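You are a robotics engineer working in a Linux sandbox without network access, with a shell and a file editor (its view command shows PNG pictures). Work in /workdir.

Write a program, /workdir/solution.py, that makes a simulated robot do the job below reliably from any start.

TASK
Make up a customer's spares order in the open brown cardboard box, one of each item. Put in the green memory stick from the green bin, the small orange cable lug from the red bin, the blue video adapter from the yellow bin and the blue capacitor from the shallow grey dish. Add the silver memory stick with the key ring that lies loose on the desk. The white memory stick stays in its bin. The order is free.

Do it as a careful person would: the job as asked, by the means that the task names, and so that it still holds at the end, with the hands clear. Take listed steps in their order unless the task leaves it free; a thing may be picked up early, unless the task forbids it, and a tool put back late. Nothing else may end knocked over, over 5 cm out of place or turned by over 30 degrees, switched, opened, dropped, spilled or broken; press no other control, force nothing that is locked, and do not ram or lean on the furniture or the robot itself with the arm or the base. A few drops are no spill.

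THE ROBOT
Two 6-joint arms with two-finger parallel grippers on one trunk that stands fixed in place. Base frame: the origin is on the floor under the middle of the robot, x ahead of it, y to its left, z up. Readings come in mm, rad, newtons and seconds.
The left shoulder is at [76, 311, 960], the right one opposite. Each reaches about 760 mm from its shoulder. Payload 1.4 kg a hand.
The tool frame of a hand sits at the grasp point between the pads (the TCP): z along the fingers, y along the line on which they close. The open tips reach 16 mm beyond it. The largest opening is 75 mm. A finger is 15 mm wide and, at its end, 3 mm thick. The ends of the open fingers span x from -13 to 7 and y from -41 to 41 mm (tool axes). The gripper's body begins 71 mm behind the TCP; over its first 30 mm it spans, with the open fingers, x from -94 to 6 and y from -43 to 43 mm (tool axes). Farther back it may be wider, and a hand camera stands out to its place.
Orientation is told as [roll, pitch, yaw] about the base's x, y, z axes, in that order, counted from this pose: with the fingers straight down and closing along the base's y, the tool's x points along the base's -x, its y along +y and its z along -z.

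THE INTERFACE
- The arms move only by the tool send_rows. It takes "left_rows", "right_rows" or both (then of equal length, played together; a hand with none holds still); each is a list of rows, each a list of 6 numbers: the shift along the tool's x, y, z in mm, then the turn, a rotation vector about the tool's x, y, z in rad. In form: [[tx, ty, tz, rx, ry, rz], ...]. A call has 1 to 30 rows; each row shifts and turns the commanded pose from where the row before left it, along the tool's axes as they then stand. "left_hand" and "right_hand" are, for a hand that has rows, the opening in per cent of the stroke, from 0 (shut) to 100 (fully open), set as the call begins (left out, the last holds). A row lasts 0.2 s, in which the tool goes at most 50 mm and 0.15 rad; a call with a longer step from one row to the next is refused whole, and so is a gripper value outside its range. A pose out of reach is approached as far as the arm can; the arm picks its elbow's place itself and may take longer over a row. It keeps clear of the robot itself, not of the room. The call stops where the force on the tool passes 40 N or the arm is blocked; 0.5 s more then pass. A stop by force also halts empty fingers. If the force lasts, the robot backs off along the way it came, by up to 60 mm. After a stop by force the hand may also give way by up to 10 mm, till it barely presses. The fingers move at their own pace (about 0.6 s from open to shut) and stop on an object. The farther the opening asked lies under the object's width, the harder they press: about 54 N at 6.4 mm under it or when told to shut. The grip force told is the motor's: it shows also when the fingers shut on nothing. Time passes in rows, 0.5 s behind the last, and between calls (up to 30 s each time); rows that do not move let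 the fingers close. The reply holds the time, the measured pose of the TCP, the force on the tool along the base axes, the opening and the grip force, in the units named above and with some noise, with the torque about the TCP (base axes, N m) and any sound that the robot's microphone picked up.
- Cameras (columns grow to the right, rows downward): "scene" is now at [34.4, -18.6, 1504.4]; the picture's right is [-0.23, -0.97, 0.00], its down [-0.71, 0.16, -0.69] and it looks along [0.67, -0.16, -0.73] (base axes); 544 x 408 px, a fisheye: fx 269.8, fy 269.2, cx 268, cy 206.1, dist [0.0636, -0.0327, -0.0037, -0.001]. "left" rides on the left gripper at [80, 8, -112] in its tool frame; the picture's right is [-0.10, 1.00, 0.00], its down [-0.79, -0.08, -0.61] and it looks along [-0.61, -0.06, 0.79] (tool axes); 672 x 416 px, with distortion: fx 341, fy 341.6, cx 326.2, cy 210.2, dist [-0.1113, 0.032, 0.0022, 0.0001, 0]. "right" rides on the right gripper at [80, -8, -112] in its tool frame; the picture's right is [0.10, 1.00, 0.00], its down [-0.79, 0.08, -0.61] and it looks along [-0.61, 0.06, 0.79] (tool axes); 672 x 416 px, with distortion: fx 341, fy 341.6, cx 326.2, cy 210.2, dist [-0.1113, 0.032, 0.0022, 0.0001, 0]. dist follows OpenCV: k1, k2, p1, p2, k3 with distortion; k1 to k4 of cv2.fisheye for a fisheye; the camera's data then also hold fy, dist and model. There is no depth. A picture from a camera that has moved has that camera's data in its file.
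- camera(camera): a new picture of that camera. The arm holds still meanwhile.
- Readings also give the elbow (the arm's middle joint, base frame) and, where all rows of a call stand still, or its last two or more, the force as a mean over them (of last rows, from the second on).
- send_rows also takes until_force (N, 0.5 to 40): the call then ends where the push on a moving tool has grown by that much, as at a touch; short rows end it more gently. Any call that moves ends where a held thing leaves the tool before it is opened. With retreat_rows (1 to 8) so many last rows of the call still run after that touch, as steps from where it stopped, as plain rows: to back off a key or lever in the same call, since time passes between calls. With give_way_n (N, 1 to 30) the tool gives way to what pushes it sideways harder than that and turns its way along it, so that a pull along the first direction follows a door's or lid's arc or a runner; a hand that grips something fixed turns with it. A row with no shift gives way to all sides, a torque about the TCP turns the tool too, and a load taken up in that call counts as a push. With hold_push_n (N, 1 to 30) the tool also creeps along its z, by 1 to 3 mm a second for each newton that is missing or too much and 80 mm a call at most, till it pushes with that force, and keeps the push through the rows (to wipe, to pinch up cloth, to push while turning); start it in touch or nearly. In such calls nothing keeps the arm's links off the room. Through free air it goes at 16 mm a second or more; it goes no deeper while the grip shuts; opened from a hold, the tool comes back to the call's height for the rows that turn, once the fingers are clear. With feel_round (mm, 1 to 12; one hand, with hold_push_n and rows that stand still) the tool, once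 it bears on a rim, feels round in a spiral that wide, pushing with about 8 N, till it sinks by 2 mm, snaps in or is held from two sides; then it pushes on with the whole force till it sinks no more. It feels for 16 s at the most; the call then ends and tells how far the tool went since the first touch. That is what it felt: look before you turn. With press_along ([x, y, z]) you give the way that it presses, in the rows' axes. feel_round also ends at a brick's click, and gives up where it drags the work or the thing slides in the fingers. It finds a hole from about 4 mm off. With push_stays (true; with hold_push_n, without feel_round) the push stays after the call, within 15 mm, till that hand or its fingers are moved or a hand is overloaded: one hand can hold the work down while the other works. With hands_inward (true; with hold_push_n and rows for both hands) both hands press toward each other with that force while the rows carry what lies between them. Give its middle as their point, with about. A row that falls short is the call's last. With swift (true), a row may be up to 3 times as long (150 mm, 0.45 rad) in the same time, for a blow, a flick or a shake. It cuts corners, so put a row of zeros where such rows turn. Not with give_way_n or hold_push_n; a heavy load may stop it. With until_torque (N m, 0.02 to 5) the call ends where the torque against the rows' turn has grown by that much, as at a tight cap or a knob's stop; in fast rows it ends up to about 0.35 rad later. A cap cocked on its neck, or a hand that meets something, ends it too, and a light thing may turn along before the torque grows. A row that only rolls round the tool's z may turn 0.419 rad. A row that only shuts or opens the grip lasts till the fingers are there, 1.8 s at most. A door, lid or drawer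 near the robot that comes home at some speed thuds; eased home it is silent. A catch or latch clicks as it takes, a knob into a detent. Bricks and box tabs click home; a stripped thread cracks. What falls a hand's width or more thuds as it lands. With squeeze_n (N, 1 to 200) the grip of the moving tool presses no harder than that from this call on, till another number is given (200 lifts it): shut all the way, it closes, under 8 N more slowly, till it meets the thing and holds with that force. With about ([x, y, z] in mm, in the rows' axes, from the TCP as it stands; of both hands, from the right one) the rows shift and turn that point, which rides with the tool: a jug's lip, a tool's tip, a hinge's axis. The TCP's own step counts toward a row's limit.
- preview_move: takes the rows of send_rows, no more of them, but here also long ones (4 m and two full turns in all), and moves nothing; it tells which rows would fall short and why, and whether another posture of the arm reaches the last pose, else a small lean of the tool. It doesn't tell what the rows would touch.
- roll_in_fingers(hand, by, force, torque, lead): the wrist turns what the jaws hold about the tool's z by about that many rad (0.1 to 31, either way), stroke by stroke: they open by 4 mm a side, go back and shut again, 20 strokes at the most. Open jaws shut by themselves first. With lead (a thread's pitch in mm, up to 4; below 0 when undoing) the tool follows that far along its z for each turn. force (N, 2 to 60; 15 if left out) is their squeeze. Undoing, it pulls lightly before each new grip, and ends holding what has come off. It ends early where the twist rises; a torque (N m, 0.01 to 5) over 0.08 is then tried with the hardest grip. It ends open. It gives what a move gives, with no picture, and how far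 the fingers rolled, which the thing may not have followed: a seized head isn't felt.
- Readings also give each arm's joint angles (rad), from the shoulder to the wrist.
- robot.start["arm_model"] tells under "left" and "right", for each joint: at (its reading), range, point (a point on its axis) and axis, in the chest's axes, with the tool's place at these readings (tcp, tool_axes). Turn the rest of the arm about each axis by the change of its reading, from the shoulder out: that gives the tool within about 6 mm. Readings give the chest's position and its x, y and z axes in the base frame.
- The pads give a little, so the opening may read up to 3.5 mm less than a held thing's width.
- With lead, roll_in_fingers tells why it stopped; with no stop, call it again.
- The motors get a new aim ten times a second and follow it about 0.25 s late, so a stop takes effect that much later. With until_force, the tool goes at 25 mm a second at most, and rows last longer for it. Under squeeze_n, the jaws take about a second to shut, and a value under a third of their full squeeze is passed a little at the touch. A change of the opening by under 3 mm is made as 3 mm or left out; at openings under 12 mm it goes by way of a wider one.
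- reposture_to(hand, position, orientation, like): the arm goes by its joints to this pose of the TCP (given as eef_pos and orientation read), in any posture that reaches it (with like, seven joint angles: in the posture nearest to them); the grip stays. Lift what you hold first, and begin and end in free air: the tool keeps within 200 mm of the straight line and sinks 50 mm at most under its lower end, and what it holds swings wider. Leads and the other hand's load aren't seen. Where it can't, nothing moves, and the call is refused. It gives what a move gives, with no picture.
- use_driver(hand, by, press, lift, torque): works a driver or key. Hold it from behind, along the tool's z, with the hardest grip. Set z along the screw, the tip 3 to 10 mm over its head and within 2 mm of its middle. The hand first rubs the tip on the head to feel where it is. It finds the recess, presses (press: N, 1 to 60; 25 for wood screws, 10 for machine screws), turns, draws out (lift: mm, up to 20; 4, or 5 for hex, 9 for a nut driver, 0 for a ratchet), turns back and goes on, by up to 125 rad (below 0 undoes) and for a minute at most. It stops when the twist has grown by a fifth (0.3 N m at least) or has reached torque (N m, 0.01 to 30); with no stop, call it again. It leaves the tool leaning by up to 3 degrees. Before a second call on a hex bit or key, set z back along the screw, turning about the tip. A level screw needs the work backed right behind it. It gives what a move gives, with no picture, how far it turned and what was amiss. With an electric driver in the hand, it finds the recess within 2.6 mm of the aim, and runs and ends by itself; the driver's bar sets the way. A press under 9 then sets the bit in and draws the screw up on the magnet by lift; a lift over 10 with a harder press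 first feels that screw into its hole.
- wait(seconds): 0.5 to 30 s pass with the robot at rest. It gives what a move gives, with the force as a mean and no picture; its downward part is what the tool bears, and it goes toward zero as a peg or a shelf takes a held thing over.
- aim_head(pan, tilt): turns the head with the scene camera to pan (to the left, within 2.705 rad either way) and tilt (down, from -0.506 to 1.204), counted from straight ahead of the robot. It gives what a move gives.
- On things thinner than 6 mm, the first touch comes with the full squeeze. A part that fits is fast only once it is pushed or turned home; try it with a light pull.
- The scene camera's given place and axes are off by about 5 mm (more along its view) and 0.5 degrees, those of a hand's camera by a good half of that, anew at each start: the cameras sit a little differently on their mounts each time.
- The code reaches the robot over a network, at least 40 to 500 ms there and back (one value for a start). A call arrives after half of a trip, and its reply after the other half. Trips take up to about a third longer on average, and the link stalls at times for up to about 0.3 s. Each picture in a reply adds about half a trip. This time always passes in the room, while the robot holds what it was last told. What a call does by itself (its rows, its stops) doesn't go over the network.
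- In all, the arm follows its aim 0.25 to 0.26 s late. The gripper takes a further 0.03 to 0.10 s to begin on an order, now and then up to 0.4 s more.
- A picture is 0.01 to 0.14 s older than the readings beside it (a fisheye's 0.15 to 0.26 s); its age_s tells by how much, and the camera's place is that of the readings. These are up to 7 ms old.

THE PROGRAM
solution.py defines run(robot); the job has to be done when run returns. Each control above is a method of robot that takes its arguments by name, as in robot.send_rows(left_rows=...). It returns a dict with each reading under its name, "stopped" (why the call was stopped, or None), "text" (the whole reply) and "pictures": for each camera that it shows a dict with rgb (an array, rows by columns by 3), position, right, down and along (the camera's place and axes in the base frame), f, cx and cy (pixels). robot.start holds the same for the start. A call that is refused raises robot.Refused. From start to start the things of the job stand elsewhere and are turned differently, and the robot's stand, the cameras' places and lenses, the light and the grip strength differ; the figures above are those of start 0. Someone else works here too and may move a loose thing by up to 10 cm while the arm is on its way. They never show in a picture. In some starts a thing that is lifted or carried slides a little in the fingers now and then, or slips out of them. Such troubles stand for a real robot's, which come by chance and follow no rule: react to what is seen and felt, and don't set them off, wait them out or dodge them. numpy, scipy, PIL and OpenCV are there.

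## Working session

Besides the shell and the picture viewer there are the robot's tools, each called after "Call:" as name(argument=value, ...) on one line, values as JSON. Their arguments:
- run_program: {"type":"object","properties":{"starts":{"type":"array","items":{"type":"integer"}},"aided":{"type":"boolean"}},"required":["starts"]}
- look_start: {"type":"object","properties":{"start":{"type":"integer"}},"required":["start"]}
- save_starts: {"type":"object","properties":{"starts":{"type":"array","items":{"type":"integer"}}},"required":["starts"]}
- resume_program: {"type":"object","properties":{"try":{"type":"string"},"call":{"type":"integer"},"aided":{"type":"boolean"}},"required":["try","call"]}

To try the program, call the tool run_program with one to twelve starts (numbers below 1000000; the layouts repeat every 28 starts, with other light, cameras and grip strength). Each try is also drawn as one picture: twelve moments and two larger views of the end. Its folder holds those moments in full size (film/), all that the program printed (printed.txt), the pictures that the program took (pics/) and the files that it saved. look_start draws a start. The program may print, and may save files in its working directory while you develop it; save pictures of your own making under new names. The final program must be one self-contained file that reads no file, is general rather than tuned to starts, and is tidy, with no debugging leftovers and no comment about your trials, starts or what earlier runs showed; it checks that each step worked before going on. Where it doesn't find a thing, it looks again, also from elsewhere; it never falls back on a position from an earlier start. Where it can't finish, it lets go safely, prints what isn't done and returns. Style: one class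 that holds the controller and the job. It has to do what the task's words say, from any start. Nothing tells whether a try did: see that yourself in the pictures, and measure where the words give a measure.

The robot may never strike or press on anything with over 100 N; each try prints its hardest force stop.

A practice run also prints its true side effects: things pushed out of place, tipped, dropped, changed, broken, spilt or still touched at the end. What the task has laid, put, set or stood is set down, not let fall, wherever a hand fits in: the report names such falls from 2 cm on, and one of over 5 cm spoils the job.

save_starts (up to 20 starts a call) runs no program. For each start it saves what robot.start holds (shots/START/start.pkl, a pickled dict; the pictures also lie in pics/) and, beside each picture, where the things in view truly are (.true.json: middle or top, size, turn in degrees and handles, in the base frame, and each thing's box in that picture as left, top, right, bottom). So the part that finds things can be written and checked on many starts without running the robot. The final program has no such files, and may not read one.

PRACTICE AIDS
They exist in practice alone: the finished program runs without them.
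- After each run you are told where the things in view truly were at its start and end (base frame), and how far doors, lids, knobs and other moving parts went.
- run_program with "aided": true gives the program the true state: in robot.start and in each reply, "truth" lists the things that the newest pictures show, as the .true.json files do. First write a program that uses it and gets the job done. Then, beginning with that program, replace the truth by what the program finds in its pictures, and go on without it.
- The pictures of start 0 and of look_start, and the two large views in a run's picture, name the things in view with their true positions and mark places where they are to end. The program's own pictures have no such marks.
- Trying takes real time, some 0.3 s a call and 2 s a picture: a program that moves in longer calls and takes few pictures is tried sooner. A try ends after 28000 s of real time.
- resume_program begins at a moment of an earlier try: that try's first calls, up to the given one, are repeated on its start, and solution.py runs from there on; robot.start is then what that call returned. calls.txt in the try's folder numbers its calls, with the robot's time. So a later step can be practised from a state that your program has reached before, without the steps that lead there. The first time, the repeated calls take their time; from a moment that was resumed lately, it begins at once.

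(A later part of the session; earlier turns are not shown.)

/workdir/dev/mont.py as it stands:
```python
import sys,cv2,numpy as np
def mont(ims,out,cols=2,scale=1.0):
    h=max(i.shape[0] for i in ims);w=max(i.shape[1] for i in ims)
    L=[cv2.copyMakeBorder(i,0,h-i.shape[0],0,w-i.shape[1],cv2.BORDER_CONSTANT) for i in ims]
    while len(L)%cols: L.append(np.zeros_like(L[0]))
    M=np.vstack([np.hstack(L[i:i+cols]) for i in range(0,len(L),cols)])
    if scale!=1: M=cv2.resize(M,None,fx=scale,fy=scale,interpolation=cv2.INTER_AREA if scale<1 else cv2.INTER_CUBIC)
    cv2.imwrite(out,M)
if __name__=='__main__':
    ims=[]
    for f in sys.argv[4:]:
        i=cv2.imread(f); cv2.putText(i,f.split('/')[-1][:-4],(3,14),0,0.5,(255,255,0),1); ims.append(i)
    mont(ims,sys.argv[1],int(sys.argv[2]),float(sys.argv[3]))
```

Call:
run_program(starts=[1,5,7,15,20,22], aided=true)

```text
start 1: the program ran to its end; ended at 52 s after 42 calls; force stops 0; side effects: none; picture: runs/005_start1/film.png
truly, at the start (base frame, mm): memory stick middle [440.0, 277.0, 768.0], turned -180.0 degrees; shipping box middle [470.0, 80.0, 795.0], turned -180.0 degrees; cable lug middle [620.0, 270.0, 769.0], turned -178.0 degrees; video adapter middle [430.0, -87.0, 771.0], turned -180.0 degrees; capacitor middle [430.0, -205.0, 776.0], turned -180.0 degrees; keyring memory stick middle [708.0, -144.0, 763.0], turned 24.0 degrees; untested bin middle [430.0, -90.0, 780.0], turned -180.0 degrees; passed bin middle [440.0, 290.0, 785.0], turned -180.0 degrees; parts dish middle [430.0, -205.0, 766.0], turned -180.0 degrees; memory stick middle [440.0, 357.0, 768.0], turned 180.0 degrees; failed bin middle [620.0, 300.0, 785.0], turned 180.0 degrees
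truly, at the end (base frame, mm): memory stick middle [440.0, 277.0, 768.0], turned -180.0 degrees; shipping box middle [470.0, 80.0, 795.0], turned -180.0 degrees; cable lug middle [620.0, 270.0, 769.0], turned -178.0 degrees; video adapter middle [430.0, -87.0, 771.0], turned -180.0 degrees; capacitor middle [430.0, -205.0, 776.0], turned -180.0 degrees; keyring memory stick middle [708.0, -144.0, 763.0], turned 24.0 degrees; passed bin middle [440.0, 290.0, 785.0], turned -180.0 degrees; memory stick middle [440.0, 357.0, 768.0], turned 180.0 degrees; untested bin middle [430.0, -90.0, 780.0], turned -180.0 degrees; failed bin middle [620.0, 300.0, 785.0], turned 180.0 degrees; parts dish middle [430.0, -205.0, 766.0], turned -180.0 degrees
truly, parts that move: aluminium laptop power button slides from 0 (shut) to 2 (open) mm: -0 at the start, -0 to -0 on the way, -0 at the end
74.9 None []
2  left t 4.7 cmd [ 260.  500. 1020.] err [-1.7 -0.6  0.9] [0.6 0.3 0.2] F [-3.1, -4.4, -3.6] gap 74.9 None []
5 cap right t 8.3 cmd [ 337.2 -205.   905.6] err [-1.8 -1.9  1. ] [ 0.1  0.3 -0. ] F [-5.2, -2.2, -0.6] gap 74.9 None []
7 cap right t 9.6 cmd [ 377.8 -205.   848.9] err [-2.8  1.9  1.8] [ 0.2 -0.2  0. ] F [-5.3, -0.2, -0.5] gap 45.1 None []
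9 cap right t 10.8 cmd [ 401.  -205.   816.5] err [-1.9  1.9  3.1] [ 0.2 -0.1 -0.1] F [-6.1, -1.8, 1.3] gap 45.1 None []
11 vga right t 12.9 cmd [337.2 -87.  930.6] err [-1.7 -0.6 -7. ] [-0.1  0.9  0.1] F [-0.2, -0.4, -1.3] gap 45.1 None []
13 vga right t 16.6 cmd [ 430.  -179.8  900.6] err [-0.8  0.1  2.7] [-0.1  0.  -0.3] F [2.2, 1.8, 1.5] gap 45.1 None []
15 vga right t 17.9 cmd [ 430. -145.  852.] err [ 1.6 -3.2  7.1] [ 0.3 -0.6 -0.1] F [-2.9, -1.4, 1.0] gap 45.1 None []
17 vga right t 20.2 cmd [ 364.4 -152.6  900.6] err [ 1.4  0.8 -3.2] [-0.2  0.2  0.2] F [4.5, 1.4, -0.3] gap 45.1 None []
19 box right t 21.7 cmd [316.6 -64.2 891.5] err [-1.4  1.2 -0.8] [-0.5  0.5  0.1] F [5.8, 3.1, 1.2] gap 45.1 None []
21 box right t 23.0 cmd [356.3 -27.7 847.2] err [-1.1  1.   3.7] [-0.1  0.2  0.1] F [-5.2, -5.3, 0.4] gap 45.1 None []
23 key right t 25.3 cmd [ 534.1 -178.6  904.3] err [-0.1  4.   5.3] [ 0.1 -0.7  0.3] F [-0.3, 0.1, -0.6] gap 74.9 None []
25 key right t 26.9 cmd [ 577.5 -168.2  829.4] err [1.9 4.2 9.6] [ 0.3 -0.9  0.2] F [3.4, 2.0, 0.7] gap 74.9 None []
27  right t 29.2 cmd [ 400. -300.  950.] err [-0.3  2.7 -4.9] [ 0.1  0.8 -0. ] F [-5.0, 0.8, -2.8] gap 74.9 None []
28  right t 30.9 cmd [ 280. -420. 1020.] err [ 1.8 -0.1 -0.8] [-0.2  0.1  0. ] F [4.3, -0.6, 0.9] gap 74.9 None []
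29 green left t 33.0 cmd [324. 277. 930.] err [ 1.1 -0.8  2. ] [-0.3 -0.5 -0.1] F [-3.4, 0.5, 0.5] gap 74.9 None []
31 green left t 34.3 cmd [370.4 277.  865.2] err [-2.1 -2.2  1.4] [-0.3  0.1  0. ] F [-6.7, -0.3, -0.9] gap 45.1 None []
33 green left t 37.9 cmd [440.  375.6 905.7] err [-0.3 -0.5 -1.4] [ 0.2 -0.2 -0.1] F [-5.3, -0.8, -1.1] gap 45.1 None []
35 green left t 44.4 cmd [440.  178.4 905.7] err [-0.2  0.8 -3.8] [-0.1  0.6  0. ] F [-2.4, 1.2, -1.7] gap 45.1 None []
37 lug left t 48.2 cmd [463.8 270.  887. ] err [-0.3 -1.6 -4.2] [ 0.5  0.8 -0. ] F [5.5, -1.4, 0.5] gap 45.1 None []
39 lug left t 49.8 cmd [527.9 270.  827. ] err [-2.8 -1.9  2.1] [-0.   0.4  0.4] F [-6.3, -0.4, 1.8] gap 45.1 None []
41 box left t 51.8 cmd [339.4 177.3 931.4] err [ 0.2  1.8 -5.6] [0.6 0.6 0. ] F [1.5, 0.8, -2.8] gap 45.1 None []

start 5: the program ran to its end; ended at 52 s after 43 calls; force stops 0; side effects: none; picture: runs/005_start5/film.png
truly, at the start (base frame, mm): memory stick middle [440.0, 327.0, 768.0], turned -180.0 degrees; shipping box middle [470.0, 130.0, 795.0], turned -180.0 degrees; video adapter middle [430.0, -37.0, 771.0], turned -180.0 degrees; capacitor middle [430.0, -155.0, 776.0], turned -180.0 degrees; keyring memory stick middle [695.0, -4.0, 763.0], turned 108.0 degrees; parts dish middle [430.0, -155.0, 766.0], turned -180.0 degrees; untested bin middle [430.0, -40.0, 780.0], turned -180.0 degrees; memory stick middle [440.0, 407.0, 768.0], turned 180.0 degrees; passed bin middle [440.0, 340.0, 785.0], turned -180.0 degrees; aluminium laptop middle [600.0, -580.0, 770.0], turned -90.0 degrees
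truly, at the end (base frame, mm): memory stick middle [440.0, 327.0, 768.0], turned -180.0 degrees; shipping box middle [470.0, 130.0, 795.0], turned -180.0 degrees; cable lug middle [620.0, 320.0, 769.0], turned -178.0 degrees; video adapter middle [430.0, -37.0, 771.0], turned -180.0 degrees; capacitor middle [430.0, -155.0, 776.0], turned -180.0 degrees; keyring memory stick middle [695.0, -4.0, 763.0], turned 108.0 degrees; passed bin middle [440.0, 340.0, 785.0], turned -180.0 degrees; memory stick middle [440.0, 407.0, 768.0], turned 180.0 degrees; untested bin middle [430.0, -40.0, 780.0], turned -180.0 degrees; failed bin middle [620.0, 350.0, 785.0], turned 180.0 degrees; parts dish middle [430.0, -155.0, 766.0], turned -180.0 degrees; aluminium laptop middle [600.0, -580.0, 770.0], turned -90.0 degrees
truly, parts that move: aluminium laptop power button slides from 0 (shut) to 2 (open) mm: -0 at the start, -0 to -0 on the way, -0 at the end
 gap 75.1 None []
3  left t 3.7 cmd [ 260.  500. 1020.] err [-3.   0.2 -0.4] [ 0.2  0.3 -0. ] F [-5.6, -3.8, -4.0] gap 75.1 None []
6 cap right t 7.6 cmd [ 337.2 -155.   905.6] err [-1.5 -4.8 -1.2] [ 0.  -0.1  0.3] F [-4.6, -2.5, -0.1] gap 75.1 None []
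8 cap right t 8.9 cmd [ 377.8 -155.   848.9] err [-2.  -3.7  0. ] [ 0.  -0.1  0.1] F [-6.6, -1.5, 0.1] gap 44.9 None []
10 cap right t 10.0 cmd [ 401.  -155.   816.5] err [-1.6  0.  -2.4] [0.  0.  0.1] F [-7.2, -1.2, 0.5] gap 44.9 None []
12 vga right t 11.9 cmd [337.2 -37.  930.6] err [ -1.5  -1.9 -10.1] [-0.4  0.7  0.4] F [-0.2, -0.9, -2.2] gap 44.9 None []
14 vga right t 15.7 cmd [ 430.  -129.8  900.6] err [-2.7  0.7 -3.7] [-0.3  0.7  0. ] F [5.0, 3.4, 0.1] gap 44.9 None []
16 vga right t 17.0 cmd [430. -95. 852.] err [-0.7 -3.8  5.7] [ 0.2 -0.2  0. ] F [-1.9, -0.9, 0.0] gap 44.9 None []
18 vga right t 19.3 cmd [ 364.4 -102.6  900.6] err [ 1.9  0.4 -3.2] [-0.1  0.2  0.1] F [4.1, 1.0, -0.9] gap 44.9 None []
20 box right t 20.9 cmd [324.  -21.7 891.5] err [-2.   2.6 -4.2] [-0.6  0.7  0.3] F [-0.8, -2.1, -1.7] gap 44.9 None []
22 box right t 22.3 cmd [361.1  17.4 847.2] err [-3.1  1.9  3.9] [0.  0.  0.3] F [-5.8, -7.0, 0.1] gap 44.9 None []
24 key right t 24.2 cmd [530.9 -66.5 904.3] err [-1.3  0.6  8.8] [ 0.2 -0.5  0.5] F [-11.5, -5.1, -2.6] gap 75.1 None []
26 key right t 25.7 cmd [571.3 -47.7 829.4] err [-4.3 -0.4 -5.4] [-0.3  0.9  0.3] F [0.6, 0.4, -0.3] gap 75.1 None []
28  right t 28.5 cmd [ 400. -300.  950.] err [-0.6  3.8 -1.5] [ 0.1  0.8 -0. ] F [-3.6, -0.5, -2.8] gap 75.1 None []
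29  right t 30.2 cmd [ 280. -420. 1020.] err [ 0.5  0.7 -1.2] [-0.1  0.   0. ] F [2.7, 0.3, 0.5] gap 75.1 None []
30 green left t 32.0 cmd [324. 327. 930.] err [0.2 1.8 2.3] [-0.  -0.6 -0.2] F [1.3, 1.0, 1.7] gap 75.1 None []
32 green left t 33.4 cmd [370.4 327.  865.2] err [-3.7  2.3 -2.6] [-0.1  0.1 -0.2] F [-5.1, 0.7, -0.1] gap 44.9 None []
34 green left t 37.1 cmd [440.  425.6 905.7] err [-1.  -1.2  1.3] [ 0.1 -0.1  0.1] F [-8.5, -1.8, -2.1] gap 44.9 None []
36 green left t 43.4 cmd [440.  228.4 905.7] err [ 1.5  1.7 -3.2] [ 0.   0.8 -0.1] F [8.5, 0.8, 0.9] gap 44.9 None []
38 lug left t 47.1 cmd [463.8 320.  887. ] err [ 0.1 -0.5 -3.6] [0.3 0.8 0.4] F [4.8, -1.0, -0.5] gap 44.9 None []
40 lug left t 48.6 cmd [527.9 320.  827. ] err [-4.9  1.8  0.7] [ 0.2  0.4 -0. ] F [-5.9, -0.8, 1.6] gap 44.9 None []
42 box left t 51.2 cmd [334.  213.1 931.4] err [-1.1  3.2 -4.3] [-0.   0.6  0. ] F [-3.7, 1.8, -2.6] gap 44.9 None []

start 7: the program ran to its end; ended at 48 s after 42 calls; force stops 0; side effects: none; picture: runs/005_start7/film.png
truly, at the start (base frame, mm): memory stick middle [390.0, 277.0, 768.0], turned 180.0 degrees; shipping box middle [420.0, 80.0, 795.0], turned 180.0 degrees; cable lug middle [570.0, 270.0, 769.0], turned -178.0 degrees; video adapter middle [380.0, -87.0, 771.0], turned 180.0 degrees; capacitor middle [380.0, -205.0, 776.0], turned 180.0 degrees; keyring memory stick middle [599.0, -136.0, 763.0], turned -96.0 degrees; untested bin middle [380.0, -90.0, 780.0], turned 180.0 degrees; passed bin middle [390.0, 290.0, 785.0], turned 180.0 degrees; parts dish middle [380.0, -205.0, 766.0], turned 180.0 degrees; memory stick middle [390.0, 357.0, 768.0], turned 180.0 degrees; failed bin middle [570.0, 300.0, 785.0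], turned 180.0 degrees
truly, at the end (base frame, mm): memory stick middle [390.0, 277.0, 768.0], turned 180.0 degrees; shipping box middle [420.0, 80.0, 795.0], turned 180.0 degrees; cable lug middle [570.0, 270.0, 769.0], turned -178.0 degrees; video adapter middle [380.0, -87.0, 771.0], turned 180.0 degrees; capacitor middle [380.0, -205.0, 776.0], turned 180.0 degrees; keyring memory stick middle [599.0, -136.0, 763.0], turned -96.0 degrees; passed bin middle [390.0, 290.0, 785.0], turned 180.0 degrees; memory stick middle [390.0, 357.0, 768.0], turned 180.0 degrees; untested bin middle [380.0, -90.0, 780.0], turned 180.0 degrees; failed bin middle [570.0, 300.0, 785.0], turned 180.0 degrees; parts dish middle [380.0, -205.0, 766.0], turned 180.0 degrees; aluminium laptop middle [550.0, -630.0, 770.0], turned -90.0 degrees; aluminium laptop power button middle [653.0, -476.0, 781.0], slid to -0.0 (shut 0.0, open 2.0)
truly, parts that move: aluminium laptop power button slides from 0 (shut) to 2 (open) mm: -0 at the start, -0 to -0 on the way, -0 at the end
1.3, -1.9] gap 74.9 None []
2  left t 4.6 cmd [ 260.  500. 1020.] err [-2.8  0.8 -1.4] [ 0.3  0.1 -0. ] F [-3.1, -3.7, -3.2] gap 74.9 None []
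5 cap right t 8.0 cmd [ 287.2 -205.   905.6] err [2.4 0.6 2.8] [ 0.1 -0.6  0.3] F [-2.0, -2.3, 0.2] gap 74.9 None []
7 cap right t 9.1 cmd [ 327.8 -205.   848.9] err [-3.7  0.5  0.7] [-0.1  0.2 -0.2] F [-0.9, -0.4, -0.1] gap 44.9 None []
9 cap right t 10.0 cmd [ 351.  -205.   816.5] err [-2.9 -1.1  0.7] [-0.2  0.2 -0.2] F [-1.8, 1.1, 1.4] gap 44.9 None []
11 vga right t 11.8 cmd [287.2 -87.  930.6] err [-1.3 -2.  -4.2] [-0.6  0.9  0.1] F [1.4, 0.3, -3.0] gap 44.9 None []
13 vga right t 15.4 cmd [ 380.  -179.8  900.6] err [-0.7  2.5  2.7] [-0.  -0.3 -0.1] F [5.1, 2.4, 0.9] gap 44.9 None []
15 vga right t 16.5 cmd [ 380. -145.  852.] err [1.8 0.4 5. ] [ 0.4 -0.6  0. ] F [-1.5, -2.1, 0.7] gap 44.9 None []
17 vga right t 18.6 cmd [ 314.4 -152.6  900.6] err [ 2.2  2.3 -1.6] [-0.   0.2  0.4] F [4.9, 3.5, 0.1] gap 44.9 None []
19 box right t 20.1 cmd [274.5 -72.1 891.5] err [-1.3 -0.5 -0.7] [-0.4  0.5  0.2] F [1.5, 1.9, 0.1] gap 44.9 None []
21 box right t 21.2 cmd [311.4 -32.9 847.2] err [-3.8 -2.6  2.8] [-0.1  0.4  0.2] F [-3.3, -5.3, -0.1] gap 44.9 None []
23 key right t 22.9 cmd [ 427.4 -179.1  904.3] err [-1.6  1.9 -1.8] [-0.2 -0.   0.5] F [-4.9, -1.5, -2.0] gap 74.9 None []
25 key right t 24.2 cmd [ 470.1 -166.1  829.4] err [-0.8  1.8  5.8] [ 0.2 -0.5  0.1] F [-0.1, 0.7, 2.4] gap 74.9 None []
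27  right t 26.1 cmd [ 400. -300.  950.] err [-3.5  1.9  1.1] [0.3 0.  0.1] F [-2.8, 1.6, -1.1] gap 74.9 None []
28  right t 27.7 cmd [ 280. -420. 1020.] err [ 2.1  1.  -1.2] [0.1 0.3 0.1] F [0.1, 1.4, -0.7] gap 74.9 None []
29 green left t 29.7 cmd [274. 277. 930.] err [1.5 0.5 1.4] [-0.6 -0.7 -0.1] F [-0.7, -0.4, 2.6] gap 74.9 None []
31 green left t 30.8 cmd [320.4 277.  865.2] err [-3.4 -1.6  0.2] [-0.6  0.2  0. ] F [-5.4, -0.5, -1.1] gap 44.9 None []
33 green left t 34.4 cmd [390.  375.6 905.7] err [-1.6 -1.7 -1.3] [0.1 0.2 0.1] F [-2.2, -0.5, -1.5] gap 44.9 None []
35 green left t 40.5 cmd [390.  178.4 905.7] err [ 0.9  0.2 -3.4] [-0.2  0.8 -0.1] F [4.7, -0.1, 0.8] gap 44.9 None []
37 lug left t 44.0 cmd [413.8 270.  887. ] err [-1.  -1.4 -2. ] [0.1 0.7 0.3] F [3.8, -1.2, 0.0] gap 44.9 None []
39 lug left t 45.4 cmd [477.9 270.  827. ] err [-3.  -2.1  1.1] [-0.1  0.4  0.1] F [-5.5, 0.0, 1.6] gap 44.9 None []
41 box left t 47.4 cmd [292.4 183.8 931.4] err [ 0.1  1.  -4.6] [ 0.5  0.7 -0. ] F [0.6, 0.8, -2.7] gap 44.9 None []

start 15: the program ran to its end; ended at 52 s after 42 calls; force stops 0; side effects: none; picture: runs/005_start15/film.png
truly, at the start (base frame, mm): memory stick middle [490.0, 327.0, 768.0], turned 180.0 degrees; shipping box middle [520.0, 130.0, 795.0], turned 180.0 degrees; cable lug middle [670.0, 320.0, 769.0], turned -178.0 degrees; video adapter middle [480.0, -37.0, 771.0], turned 180.0 degrees; capacitor middle [480.0, -155.0, 776.0], turned 180.0 degrees; keyring memory stick middle [657.0, -118.0, 763.0], turned -124.0 degrees; untested bin middle [480.0, -40.0, 780.0], turned 180.0 degrees; parts dish middle [480.0, -155.0, 766.0], turned 180.0 degrees; memory stick middle [490.0, 407.0, 768.0], turned 180.0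 degrees; passed bin middle [490.0, 340.0, 785.0], turned 180.0 degrees
truly, at the end (base frame, mm): memory stick middle [494.0, 326.0, 768.0], turned -179.0 degrees; shipping box middle [520.0, 130.0, 795.0], turned 180.0 degrees; cable lug middle [670.0, 320.0, 769.0], turned -178.0 degrees; video adapter middle [480.0, -37.0, 771.0], turned 180.0 degrees; capacitor middle [450.0, -150.0, 776.0], turned 180.0 degrees; keyring memory stick middle [657.0, -118.0, 763.0], turned -124.0 degrees; passed bin middle [495.0, 339.0, 785.0], turned -180.0 degrees; memory stick middle [493.0, 406.0, 768.0], turned -179.0 degrees; untested bin middle [480.0, -40.0, 780.0], turned 180.0 degrees; failed bin middle [670.0, 350.0, 785.0], turned 180.0 degrees; parts dish middle [480.0, -155.0, 766.0], turned 180.0 degrees
truly, parts that move: aluminium laptop power button slides from 0 (shut) to 2 (open) mm: -0 at the start, -0 to -0 on the way, -0 at the end
5.0 None []
2  left t 3.3 cmd [ 260.  500. 1020.] err [-1.8  1.1  1.1] [ 0.6  0.1 -0. ] F [-5.0, -3.0, -4.2] gap 75.0 None []
5 cap right t 7.3 cmd [ 387.2 -155.   905.6] err [-1. -4.  3.] [ 0.1 -0.1  0.1] F [-6.7, -3.4, -0.8] gap 75.0 None []
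7 cap right t 9.2 cmd [ 427.8 -155.   848.9] err [-4.9 -1.5  5.5] [ 0.2 -0.3  0.1] F [-5.1, -1.2, -0.4] gap 45.1 None []
9 cap right t 10.4 cmd [ 451.  -155.   816.5] err [-3.3 -0.8  4.1] [ 0.2 -0.2  0.1] F [-8.7, -2.7, 0.1] gap 45.1 None []
11 vga right t 12.4 cmd [387.2 -37.  930.6] err [-0.2  1.   3.3] [ 0.6 -0.3  0.2] F [-6.2, -4.9, -2.9] gap 45.1 None []
13 vga right t 16.2 cmd [ 480.  -129.8  900.6] err [-1.3  1.5 -4.4] [-0.4  0.7  0. ] F [1.4, 1.7, 0.0] gap 45.1 None []
15 vga right t 17.6 cmd [480. -95. 852.] err [-0.7 -1.5  2.8] [-0.1  0.3  0.1] F [-9.0, -5.4, -1.5] gap 45.1 None []
17 vga right t 20.0 cmd [ 414.4 -102.6  900.6] err [ 1.6  0.7 -3.2] [-0.2  0.4  0.3] F [4.4, 3.8, -2.1] gap 45.1 None []
19 box right t 21.6 cmd [367.2 -14.8 891.5] err [ 0.6  1.3 -3. ] [-0.4  0.6  0.2] F [6.4, 5.4, 1.0] gap 45.1 None []
21 box right t 23.0 cmd [406.7  21.9 847.2] err [-1.   0.7  2.2] [ 0.3 -0.1  0.3] F [-6.8, -6.7, -0.6] gap 45.1 None []
23 key right t 25.2 cmd [ 485.5 -161.1  904.3] err [-2.7 -1.1 -8.9] [-0.5  1.2  0.2] F [-1.2, -0.6, -2.7] gap 75.0 None []
25 key right t 26.7 cmd [ 528.1 -148.1  829.4] err [ 2.3  1.  11.8] [ 0.3 -0.9  0.1] F [1.0, -0.3, 2.6] gap 75.0 None []
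27  right t 28.9 cmd [ 400. -300.  950.] err [ 1.1  3.6 -3.9] [0.1 0.2 0.2] F [-2.9, -0.7, -2.5] gap 75.0 None []
28  right t 30.6 cmd [ 280. -420. 1020.] err [ 0.8  4.  -3.6] [-0.   0.2  0.2] F [0.5, 1.2, -1.0] gap 75.0 None []
29 green left t 32.5 cmd [374. 327. 930.] err [-1.2  0.4  1.2] [-0.1  0.  -0.1] F [-4.9, -0.6, -1.2] gap 75.0 None []
31 green left t 33.8 cmd [420.4 327.  865.2] err [-3.8  1.2  6.3] [-0.2 -0.2 -0.1] F [-3.5, 0.1, 0.3] gap 45.1 None []
33 green left t 37.6 cmd [490.  425.6 905.7] err [-1.9 -2.1  0.2] [ 0.1 -0.4 -0. ] F [-6.9, -1.3, -2.0] gap 45.1 None []
35 green left t 43.9 cmd [490.  228.4 905.7] err [-0.4  1.5 -4.7] [-0.2  0.9  0. ] F [-0.2, 0.1, -1.2] gap 45.1 None []
37 lug left t 47.7 cmd [513.8 320.  887. ] err [-0.4 -0.2 -5. ] [0.1 0.9 0.4] F [6.5, -0.6, -0.1] gap 45.1 None []
39 lug left t 49.3 cmd [577.9 320.  827. ] err [0.4 1.6 9.1] [ 0.2 -0.4  0. ] F [-1.7, -0.4, 3.1] gap 45.1 None []
41 box left t 51.7 cmd [382.7 208.8 931.4] err [ 0.3  1.  -3. ] [-0.1  0.3  0.1] F [4.2, -0.3, -0.4] gap 45.1 None []

start 20: the program ran to its end; ended at 52 s after 42 calls; force stops 0; side effects: none; picture: runs/005_start20/film.png
truly, at the start (base frame, mm): memory stick middle [490.0, 277.0, 768.0], turned 180.0 degrees; shipping box middle [520.0, 80.0, 795.0], turned 180.0 degrees; cable lug middle [670.0, 270.0, 769.0], turned -178.0 degrees; video adapter middle [480.0, -87.0, 771.0], turned 180.0 degrees; capacitor middle [480.0, -205.0, 776.0], turned 180.0 degrees; keyring memory stick middle [748.0, -145.0, 763.0], turned 47.0 degrees; untested bin middle [480.0, -90.0, 780.0], turned 180.0 degrees; parts dish middle [480.0, -205.0, 766.0], turned 180.0 degrees; memory stick middle [490.0, 357.0, 768.0], turned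 180.0 degrees; passed bin middle [490.0, 290.0, 785.0], turned 180.0 degrees
truly, at the end (base frame, mm): memory stick middle [495.0, 277.0, 768.0], turned 180.0 degrees; shipping box middle [520.0, 80.0, 795.0], turned 180.0 degrees; cable lug middle [670.0, 270.0, 769.0], turned -178.0 degrees; video adapter middle [480.0, -87.0, 771.0], turned 180.0 degrees; capacitor middle [480.0, -205.0, 776.0], turned 180.0 degrees; keyring memory stick middle [748.0, -145.0, 763.0], turned 47.0 degrees; passed bin middle [497.0, 290.0, 785.0], turned 180.0 degrees; memory stick middle [496.0, 357.0, 768.0], turned 180.0 degrees; untested bin middle [480.0, -90.0, 780.0], turned 180.0 degrees; failed bin middle [670.0, 300.0, 785.0], turned 180.0 degrees; parts dish middle [480.0, -205.0, 766.0], turned 180.0 degrees
truly, parts that move: aluminium laptop power button slides from 0 (shut) to 2 (open) mm: -0 at the start, -0 to -0 on the way, -0 at the end
3] gap 75.0 None []
2  left t 3.0 cmd [ 260.  500. 1020.] err [-0.2 -1.4  0. ] [0.4 0.1 0.2] F [-3.5, -4.6, -2.5] gap 75.0 None []
5 cap right t 6.8 cmd [ 387.2 -205.   905.6] err [-6.1 -1.3  0.7] [0.4 0.5 0.2] F [-7.8, -2.2, -1.1] gap 75.0 None []
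7 cap right t 8.3 cmd [ 427.8 -205.   848.9] err [-5.1  1.8  3. ] [0.2 0.2 0.1] F [-8.1, -1.3, -0.5] gap 45.0 None []
9 cap right t 9.5 cmd [ 451.  -205.   816.5] err [-4.7  1.7  2.2] [ 0.2  0.3 -0. ] F [-4.0, -0.7, 0.8] gap 45.0 None []
11 vga right t 11.5 cmd [387.2 -87.  930.6] err [-2.8 -1.9 -4.5] [-0.1  1.1  0.5] F [-2.5, -2.9, -2.6] gap 45.0 None []
13 vga right t 15.4 cmd [ 480.  -179.8  900.6] err [-0.8  1.5  2.8] [-0.  -0.2 -0. ] F [2.6, 1.1, 1.3] gap 45.0 None []
15 vga right t 16.8 cmd [ 480. -145.  852.] err [ 0.3 -0.3  6.8] [ 0.2 -0.5  0.2] F [0.7, -0.2, 1.2] gap 45.0 None []
17 vga right t 19.2 cmd [ 414.4 -152.6  900.6] err [ 1.4  1.9 -3.6] [-0.   0.2  0.6] F [8.2, 4.0, 0.4] gap 45.0 None []
19 box right t 20.9 cmd [360.3 -56.9 891.5] err [-0.3  0.9 -1. ] [-0.1  0.3  0.2] F [6.1, 4.3, 0.6] gap 45.0 None []
21 box right t 22.3 cmd [402.2 -23.  847.2] err [-8.3 -2.2  3.9] [-0.1  0.3  0.1] F [-8.4, -4.9, -0.2] gap 45.0 None []
23 key right t 24.5 cmd [ 573.6 -177.5  904.3] err [-4.7 -1.5  0.3] [-0.3  0.7 -0.1] F [-7.8, -0.9, -2.0] gap 75.0 None []
25 key right t 26.1 cmd [ 617.2 -167.7  829.4] err [-3.2  1.1  5.2] [ 0.2 -0.  -0.1] F [-8.6, -1.9, 0.5] gap 75.0 None []
27  right t 28.8 cmd [ 400. -300.  950.] err [-0.8  1.2 -2.5] [0.  0.2 0. ] F [2.9, 0.5, -0.8] gap 75.0 None []
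28  right t 30.5 cmd [ 280. -420. 1020.] err [-0.1 -0.3 -4.7] [-0.3  0.7 -0.1] F [-0.1, 0.6, -1.0] gap 75.0 None []
29 green left t 32.6 cmd [374. 277. 930.] err [-3.5 -0.6  2.6] [-0.3  0.1 -0.1] F [-6.6, 1.3, -0.9] gap 75.0 None []
31 green left t 34.0 cmd [420.4 277.  865.2] err [-2.7 -2.1  2.6] [-0.2  0.   0. ] F [-7.7, 0.3, -0.8] gap 45.0 None []
33 green left t 37.9 cmd [490.  375.6 905.7] err [-0.7 -1.9  0.9] [ 0.1 -0.2  0.2] F [-0.3, -0.3, -0.2] gap 45.0 None []
35 green left t 44.3 cmd [490.  178.4 905.7] err [-1.   1.5 -5.4] [-0.1  0.9 -0.1] F [-5.2, 2.5, -2.6] gap 45.0 None []
37 lug left t 48.2 cmd [513.8 270.  887. ] err [-1.  -1.7 -5.5] [0.  1.1 0. ] F [5.6, -1.3, -1.2] gap 45.0 None []
39 lug left t 49.9 cmd [577.9 270.  827. ] err [-2.2 -1.3  7.7] [-0.2 -0.3  0.1] F [-5.5, 0.6, 2.6] gap 45.0 None []
41 box left t 52.1 cmd [387.2 172.  931.4] err [-0.5  1.3 -6.2] [0.6 0.9 0.4] F [-2.6, 1.7, -3.0] gap 45.0 None []

start 22: the program ran to its end; ended at 62 s after 42 calls; force stops 0; side effects: none; picture: runs/005_start22/film.png
truly, at the start (base frame, mm): memory stick middle [440.0, 227.0, 768.0], turned 180.0 degrees; shipping box middle [470.0, 30.0, 795.0], turned 180.0 degrees; cable lug middle [620.0, 220.0, 769.0], turned -178.0 degrees; video adapter middle [430.0, -137.0, 771.0], turned 180.0 degrees; capacitor middle [430.0, -255.0, 776.0], turned 180.0 degrees; keyring memory stick middle [665.0, -227.0, 763.0], turned -88.0 degrees; untested bin middle [430.0, -140.0, 780.0], turned 180.0 degrees; parts dish middle [430.0, -255.0, 766.0], turned 180.0 degrees; memory stick middle [440.0, 307.0, 768.0], turned 180.0 degrees; passed bin middle [440.0, 240.0, 785.0], turned 180.0 degrees
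truly, at the end (base frame, mm): memory stick middle [440.0, 227.0, 768.0], turned 180.0 degrees; shipping box middle [470.0, 30.0, 795.0], turned 180.0 degrees; cable lug middle [620.0, 220.0, 769.0], turned -178.0 degrees; video adapter middle [430.0, -137.0, 771.0], turned 180.0 degrees; capacitor middle [430.0, -255.0, 776.0], turned 180.0 degrees; keyring memory stick middle [665.0, -227.0, 763.0], turned -88.0 degrees; passed bin middle [440.0, 240.0, 785.0], turned 180.0 degrees; memory stick middle [440.0, 307.0, 768.0], turned 180.0 degrees; untested bin middle [430.0, -140.0, 780.0], turned 180.0 degrees; failed bin middle [620.0, 250.0, 785.0], turned 180.0 degrees; parts dish middle [430.0, -255.0, 766.0], turned 180.0 degrees
truly, parts that move: aluminium laptop power button slides from 0 (shut) to 2 (open) mm: -0 at the start, -0 to -0 on the way, -0 at the end
2.3] gap 75.1 None []
2  left t 3.4 cmd [ 260.  500. 1020.] err [-1.3  0.   0. ] [0.4 0.2 0.4] F [-1.5, -1.0, -2.6] gap 75.1 None []
5 cap right t 7.8 cmd [ 337.2 -255.   905.6] err [ 1.3 -1.2  3.8] [ 0.2 -0.7  0.1] F [-0.2, -0.6, 1.6] gap 75.1 None []
7 cap right t 9.8 cmd [ 377.8 -255.   848.9] err [-4.   1.6  0.1] [0.1 0.4 0.1] F [-3.1, 0.3, 1.3] gap 45.0 None []
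9 cap right t 11.4 cmd [ 401.  -255.   816.5] err [-3.4  1.1  0.4] [ 0.1  0.2 -0. ] F [-5.8, 0.8, 1.7] gap 45.0 None []
11 vga right t 13.9 cmd [ 337.2 -137.   930.6] err [-1.4 -1.5 -5.5] [0.1 0.8 0.2] F [-3.5, -3.4, -3.3] gap 45.0 None []
13 vga right t 18.1 cmd [ 430.  -229.8  900.6] err [-0.8  1.3  3.3] [-0.  -0.4 -0.1] F [-3.0, -0.4, 0.3] gap 45.0 None []
15 vga right t 19.9 cmd [ 430. -195.  852.] err [ 0.7 -0.3  6.7] [ 0.3 -0.8  0. ] F [0.3, -1.1, 1.3] gap 45.0 None []
17 vga right t 23.0 cmd [ 364.4 -202.6  900.6] err [ 0.3  1.6 -3.5] [0.  0.1 0.5] F [-2.5, 0.5, -0.5] gap 45.0 None []
19 box right t 25.2 cmd [ 308.8 -105.   891.5] err [-1.2  1.1 -3.5] [-0.1  0.4  0.2] F [5.9, 2.7, 0.9] gap 45.0 None []
21 box right t 27.1 cmd [351.2 -71.7 847.2] err [-3.9 -2.3  0.4] [ 0.1  0.1 -0.1] F [-5.8, -3.3, -0.4] gap 45.0 None []
23 key right t 29.8 cmd [ 488.1 -244.7  904.3] err [-2.  -0.1  1.9] [-0.2 -0.4  0.3] F [-6.5, -0.5, -0.9] gap 75.1 None []
25 key right t 31.9 cmd [ 532.4 -239.4  829.4] err [2.3 0.1 5. ] [-0.  -0.4 -0. ] F [-0.2, -0.1, 3.0] gap 75.1 None []
27  right t 34.5 cmd [ 400. -300.  950.] err [-1.4  0.7 -3.3] [-0.2  0.6 -0.1] F [0.0, 0.4, -1.4] gap 75.1 None []
28  right t 36.4 cmd [ 280. -420. 1020.] err [ 1.5 -2.3 -0.7] [-0.6  0.1 -0.2] F [5.3, -1.7, 3.2] gap 75.1 None []
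29 green left t 38.9 cmd [324. 227. 930.] err [-6.3  3.9  3.8] [-0.1  0.6 -0.4] F [-6.2, 2.3, -0.9] gap 75.1 None []
31 green left t 40.8 cmd [370.4 227.  865.2] err [-6.  -2.7  4.7] [-0.1  0.4  0.2] F [-7.0, 1.1, -1.0] gap 45.0 None []
33 green left t 45.0 cmd [440.  325.6 905.7] err [-2.8 -0.7 -6.4] [0.1 1.  0.2] F [-5.3, -0.7, -3.0] gap 45.0 None []
35 green left t 52.0 cmd [440.  128.4 905.7] err [-0.4  1.1 -3.8] [ 0.3  0.6 -0.1] F [0.4, 1.0, -1.2] gap 45.0 None []
37 lug left t 56.2 cmd [463.8 220.  887. ] err [-0.5 -0.6 -2.2] [0.4 0.8 0.5] F [4.4, -1.1, 0.1] gap 45.0 None []
39 lug left t 58.3 cmd [527.9 220.  827. ] err [-1.9  1.7  1.7] [ 0.1  0.5 -0.1] F [-2.8, -0.8, 1.8] gap 45.0 None []
41 box left t 60.9 cmd [345.6 139.8 931.4] err [-2.1  1.4 -4.1] [0.9 0.4 0.2] F [0.6, 0.9, -2.6] gap 45.0 None []
```

```bash
cd /workdir; cat > dev/geo.py <<'E'
import numpy as np, cv2, pickle, glob
from scipy.spatial.transform import Rotation as Rot
DESK=760.
SIZES={'box':(240,190,70),'green':(170,200,50),'red':(170,200,50),'yellow':(160,116,40),'dish':(130,90,12)}
TRUE={'box':'shipping box','green':'passed bin','red':'failed bin','yellow':'untested bin','dish':'parts dish'}
REL={'box':(0,0),'green':(-30,210),'red':(150,220),'yellow':(-40,-170),'dish':(-40,-285)}
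def view(pic):
    A=np.array([pic['right'],pic['down'],pic['along']],float).T
    u,_,vt=np.linalg.svd(A)
    K=np.array([[pic['f'],0,pic['cx']],[0,pic.get('fy',pic['f']),pic['cy']],[0,0,1]])
    return dict(p=np.array(pic['position'],float),R=u@vt,K=K,dist=np.array(pic['dist'],float),fish=pic['model']=='fisheye',rgb=np.asarray(pic['rgb']))
def project(v,P):
    c=(np.asarray(P,float)-v['p'])@v['R']; d=v['dist']
    z=np.maximum(c[...,2],1e-3); x=c[...,0]/z; y=c[...,1]/z; r2=x*x+y*y
    if v['fish']:
        r=np.sqrt(r2)+1e-12; t=np.arctan(r); t2=t*t
        s=t*(1+t2*(d[0]+t2*(d[1]+t2*(d[2]+t2*d[3]))))/r; x,y=x*s,y*s
    else:
        q=np.minimum(r2,2.5); s=1+q*(d[0]+q*(d[1]+q*d[4]))
        x,y=x*s+2*d[2]*x*y+d[3]*(r2+2*x*x),y*s+d[2]*(r2+2*y*y)+2*d[3]*x*y
    K=v['K']; return np.stack([K[0,0]*x+K[0,2],K[1,1]*y+K[1,2]],-1)
def rays(v,uv):
    uv=np.asarray(uv,float).reshape(-1,1,2)
    n=cv2.fisheye.undistortPoints(uv,v['K'],v['dist']) if v['fish'] else cv2.undistortPointsIter(uv,v['K'],v['dist'],None,None,(3,30,1e-6))
    n=n.reshape(-1,2); return np.c_[n,np.ones(len(n))]@v['R'].T
def on_plane(v,uv,z):
    r=rays(v,uv); return v['p']+r*((z-v['p'][2])/r[:,2])[:,None]
def load(run):
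    L=pickle.load(open(run+'/log.pkl','rb')); out=[];last=L[0][2]
    for i,(n,k,r,c) in enumerate(L):
        if 'left_eef_pos' in r: last=r
        if n=='camera': out.append((i,k['camera'],r['pictures'][k['camera']],last,r.get('truth')))
    return L,out
def true_bins(truth):
    B=[t for t in truth if t['name']=='shipping box'][0]['centre']
    return {k:np.array([B[0]+v[0],B[1]+v[1],0.]) for k,v in REL.items()}
E
cat > dev/t1.py <<'E'
from geo import *
from mont import mont
def wire(im,v,bins):
    for k,b in bins.items():
        sx,sy,h=SIZES[k]; C=np.array([[-1,-1],[1,-1],[1,1],[-1,1],[-1,-1]])*[sx/2,sy/2]+b[:2]
        for i in range(4):
            P=np.linspace([*C[i],DESK+h],[*C[i+1],DESK+h],20)
            cv2.polylines(im,[np.int32(project(v,P)*8)],False,(255,0,255),1,cv2.LINE_AA,3)
if __name__=='__main__':
    ims=[]
    for s in (15,20,1):
        L,pics=load(f'runs/005_start{s}'); bins=true_bins(pics[0][4])
        for j in (3,6,17):
            i,c,p,last,tr=pics[j]; v=view(p); im=v['rgb'][:,:,::-1].copy(); wire(im,v,bins); ims.append(im)
    mont(ims,'view/m.png',3,0.75)
E
PYTHONPATH=dev python3 dev/t1.py
```

```text
Traceback (most recent call last):
  File "/workdir/dev/t1.py", line 1, in <module>
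    from geo import *
  File "/workdir/dev/geo.py", line 1, in <module>
    import numpy as np, cv2, pickle, glob
ModuleNotFoundError: No module named 'cv2'
```

View /workdir/view/m.png

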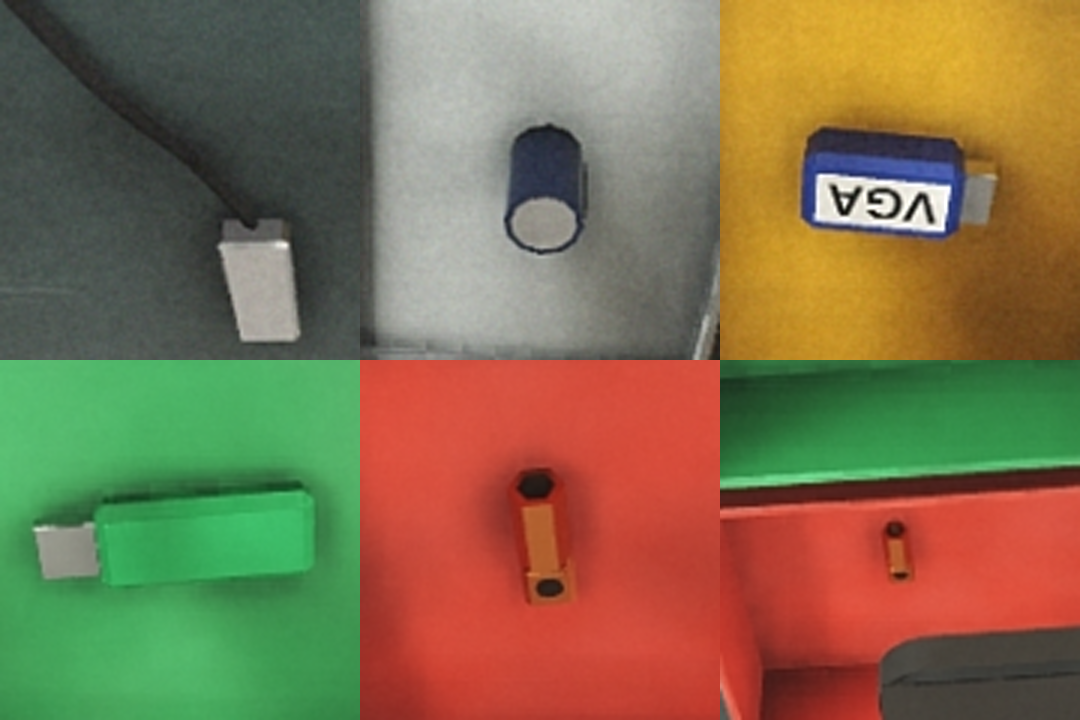

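```bash
cd /workdir; python3 dev/t1.py
```

```text
/workdir/dev/t1.py:8: RuntimeWarning: invalid value encountered in cast
  cv2.polylines(im,[np.int32(project(v,P)*8)],False,(255,0,255),1,cv2.LINE_AA,3)
```

View /workdir/view/m.png

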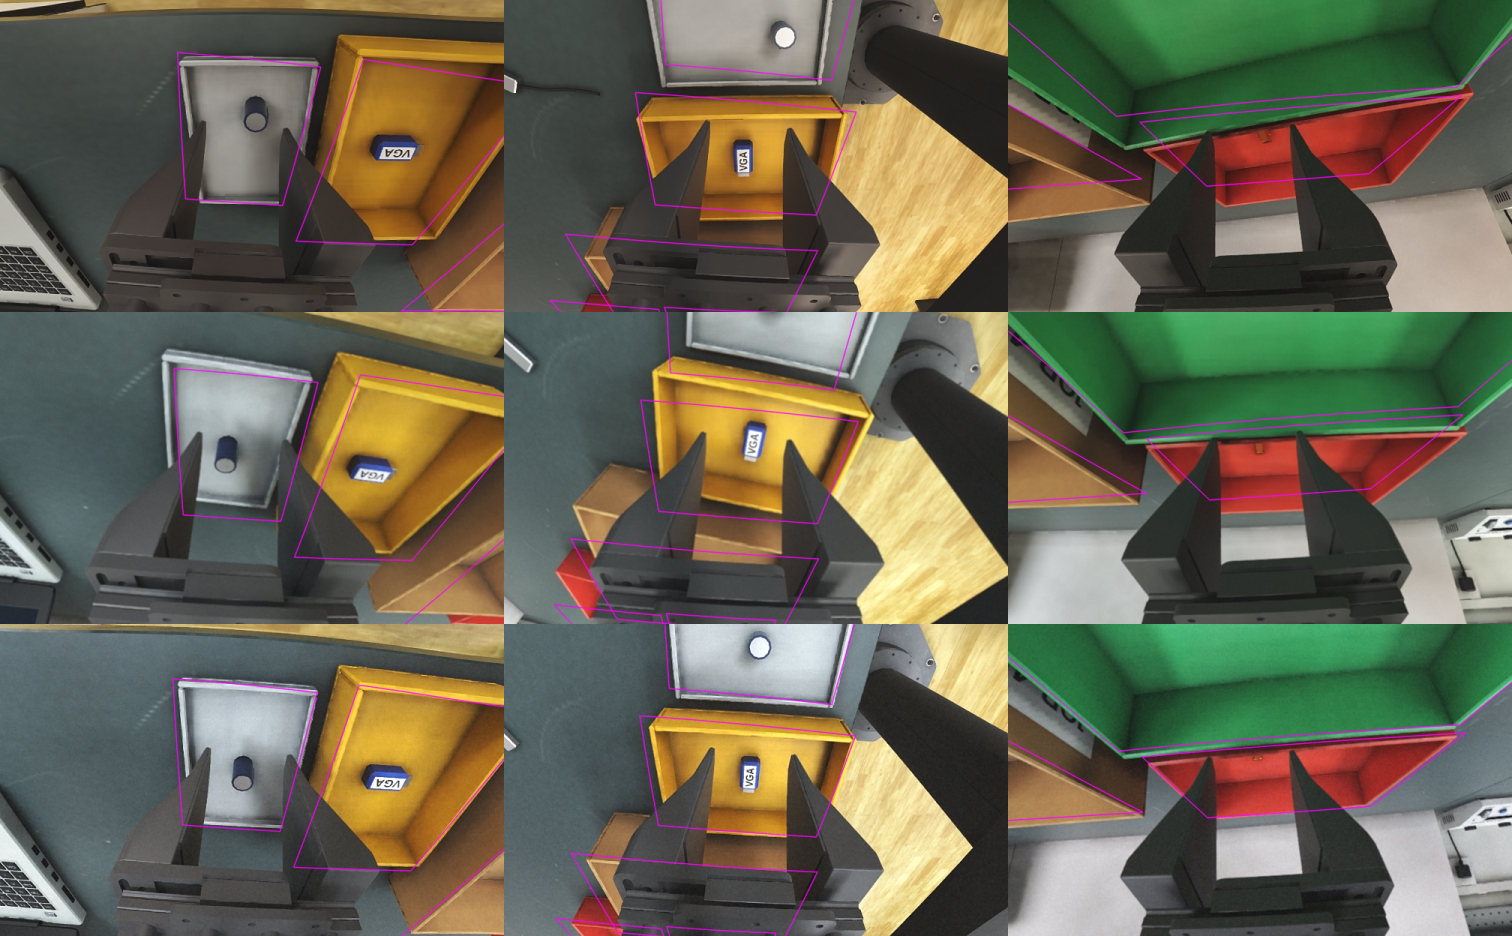

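```bash
cd /workdir; cat > dev/t2.py <<'E'
from geo import *
import json
from collections import defaultdict
def hull_mask(v,k,b,shrink=0):
    sx,sy,h=SIZES[k]; C=np.array([[-1,-1],[1,-1],[1,1],[-1,1],[-1,-1]])*[sx/2-shrink,sy/2-shrink]+b[:2]
    P=np.vstack([np.linspace([*C[i],DESK+h],[*C[i+1],DESK+h],20) for i in range(4)])
    if (((P-v['p'])@v['R'])[:,2]<20).any(): return None
    m=np.zeros(v['rgb'].shape[:2],np.uint8); cv2.fillPoly(m,[np.int32(project(v,P).clip(-2000,2000))],1); return m>0
S=defaultdict(list)
def add(tag,v,bins):
    hsv=cv2.cvtColor(cv2.GaussianBlur(v['rgb'],(0,0),1).astype(np.float32)/255,cv2.COLOR_RGB2HSV)
    for k,b in bins.items():
        m=hull_mask(v,k,b,22)
        if m is None: continue
        if tag=='hand': m[170:]=False
        px=hsv[m]
        if k!='dish': px=px[px[:,1]>0.3]
        else: px=px[px[:,2]>0.3]
        if len(px)<(1500 if tag=='hand' else 100): continue
        if k=='red': px[:,0]=(px[:,0]+180)%360-180
        S[tag,k].append(np.percentile(px,[10,50,90],axis=0))
for s in range(28):
    d=pickle.load(open(f'shots/{s}/start.pkl','rb')); tr=json.load(open(f'shots/{s}/pics/000_scene.true.json'))['things']
    add('scene',view(d['pictures']['scene']),true_bins(tr))
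for run in glob.glob('runs/005*'):
    L,pics=load(run); bins=true_bins(pics[0][4])
    for i,c,p,last,tr in pics[1:]: add('hand',view(p),bins)
np.set_printoptions(precision=2,suppress=True)
for k in sorted(S):
    A=np.array(S[k]); print(k,len(A))
    for c,n in enumerate('HSV'): print('   ',n,'p10',np.percentile(A[:,0,c],[5,50]),'med',np.percentile(A[:,1,c],[2,50,98]),'p90',np.percentile(A[:,2,c],[50,95]))
E
python3 dev/t2.py; python3 - <<'E'
import pickle,numpy as np
for s in range(0,28,3):
    d=pickle.load(open(f'/workdir/shots/{s}/start.pkl','rb'))
    print(s,[(c,p['f'],p['cx'],p['cy'],np.round(p['dist'][:2],3).tolist()) for c,p in d['pictures'].items()])
E
```

```text
('hand', 'box') 17
    H p10 [25.1  27.41] med [28.15 33.08 36.47] p90 [34.7  37.71]
    S p10 [0.41 0.5 ] med [0.42 0.51 0.59] p90 [0.54 0.59]
    V p10 [0.31 0.45] med [0.54 0.66 0.77] p90 [0.73 0.81]
('hand', 'dish') 44
    H p10 [ 33.48 160.  ] med [ 36.92 174.25 202.5 ] p90 [181.58 207.8 ]
    S p10 [0.03 0.05] med [0.03 0.06 0.1 ] p90 [0.08 0.1 ]
    V p10 [0.41 0.56] med [0.56 0.69 0.83] p90 [0.75 0.86]
('hand', 'green') 34
    H p10 [119.49 132.  ] med [123.53 134.16 148.14] p90 [136.33 150.55]
    S p10 [0.34 0.47] med [0.39 0.54 0.6 ] p90 [0.58 0.64]
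    V p10 [0.23 0.32] med [0.43 0.59 0.76] p90 [0.67 0.81]
('hand', 'red') 7
    H p10 [2.79 3.59] med [3.62 5.34 6.3 ] p90 [6.11 6.78]
    S p10 [0.63 0.69] med [0.67 0.73 0.75] p90 [0.77 0.77]
    V p10 [0.41 0.65] med [0.55 0.8  0.87] p90 [0.84 0.93]
('hand', 'yellow') 34
    H p10 [27.17 32.11] med [31.8  40.21 43.32] p90 [43.52 47.13]
    S p10 [0.48 0.73] med [0.73 0.78 0.8 ] p90 [0.8  0.83]
    V p10 [0.34 0.48] med [0.58 0.7  0.86] p90 [0.83 0.93]
('scene', 'box') 28
    H p10 [24.7  26.57] med [26.28 28.63 31.56] p90 [30.95 35.22]
    S p10 [0.44 0.5 ] med [0.48 0.53 0.62] p90 [0.56 0.61]
    V p10 [0.28 0.37] med [0.41 0.51 0.61] p90 [0.6  0.71]
('scene', 'dish') 20
    H p10 [ 22.8 120. ] med [ 30.08 146.25 208.58] p90 [161.02 220.57]
    S p10 [0.02 0.05] med [0.03 0.06 0.13] p90 [0.07 0.16]
    V p10 [0.31 0.37] med [0.35 0.5  0.6 ] p90 [0.56 0.65]
('scene', 'green') 28
    H p10 [124.66 132.74] med [125.92 134.83 141.47] p90 [136.21 141.62]
    S p10 [0.38 0.47] med [0.5  0.55 0.59] p90 [0.58 0.62]
    V p10 [0.22 0.29] med [0.33 0.43 0.53] p90 [0.51 0.61]
('scene', 'red') 27
    H p10 [1.95 3.08] med [2.25 4.03 5.74] p90 [5.92 8.07]
    S p10 [0.35 0.7 ] med [0.56 0.72 0.76] p90 [0.75 0.79]
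    V p10 [0.23 0.4 ] med [0.32 0.56 0.71] p90 [0.68 0.77]
('scene', 'yellow') 26
    H p10 [30.   32.25] med [31.9  34.97 40.51] p90 [37.97 41.73]
    S p10 [0.37 0.48] med [0.61 0.73 0.79] p90 [0.77 0.81]
    V p10 [0.27 0.39] med [0.45 0.57 0.73] p90 [0.64 0.78]
0 [('scene', 269.8, 268.0, 206.1, [0.064, -0.033]), ('right', 341.0, 326.2, 210.2, [-0.111, 0.032]), ('left', 341.0, 326.2, 210.2, [-0.111, 0.032])]
3 [('scene', 269.8, 268.0, 206.1, [0.064, -0.033]), ('right', 341.0, 326.2, 210.2, [-0.111, 0.032]), ('left', 341.0, 326.2, 210.2, [-0.111, 0.032])]
6 [('scene', 269.8, 268.0, 206.1, [0.064, -0.033]), ('right', 341.0, 326.2, 210.2, [-0.111, 0.032]), ('left', 341.0, 326.2, 210.2, [-0.111, 0.032])]
9 [('scene', 269.8, 268.0, 206.1, [0.064, -0.033]), ('right', 341.0, 326.2, 210.2, [-0.111, 0.032]), ('left', 341.0, 326.2, 210.2, [-0.111, 0.032])]
12 [('scene', 269.8, 268.0, 206.1, [0.064, -0.033]), ('right', 341.0, 326.2, 210.2, [-0.111, 0.032]), ('left', 341.0, 326.2, 210.2, [-0.111, 0.032])]
15 [('scene', 269.8, 268.0, 206.1, [0.064, -0.033]), ('right', 341.0, 326.2, 210.2, [-0.111, 0.032]), ('left', 341.0, 326.2, 210.2, [-0.111, 0.032])]
18 [('scene', 269.8, 268.0, 206.1, [0.064, -0.033]), ('right', 341.0, 326.2, 210.2, [-0.111, 0.032]), ('left', 341.0, 326.2, 210.2, [-0.111, 0.032])]
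21 [('scene', 269.8, 268.0, 206.1, [0.064, -0.033]), ('right', 341.0, 326.2, 210.2, [-0.111, 0.032]), ('left', 341.0, 326.2, 210.2, [-0.111, 0.032])]
24 [('scene', 269.8, 268.0, 206.1, [0.064, -0.033]), ('right', 341.0, 326.2, 210.2, [-0.111, 0.032]), ('left', 341.0, 326.2, 210.2, [-0.111, 0.032])]
27 [('scene', 269.8, 268.0, 206.1, [0.064, -0.033]), ('right', 341.0, 326.2, 210.2, [-0.111, 0.032]), ('left', 341.0, 326.2, 210.2, [-0.111, 0.032])]
```

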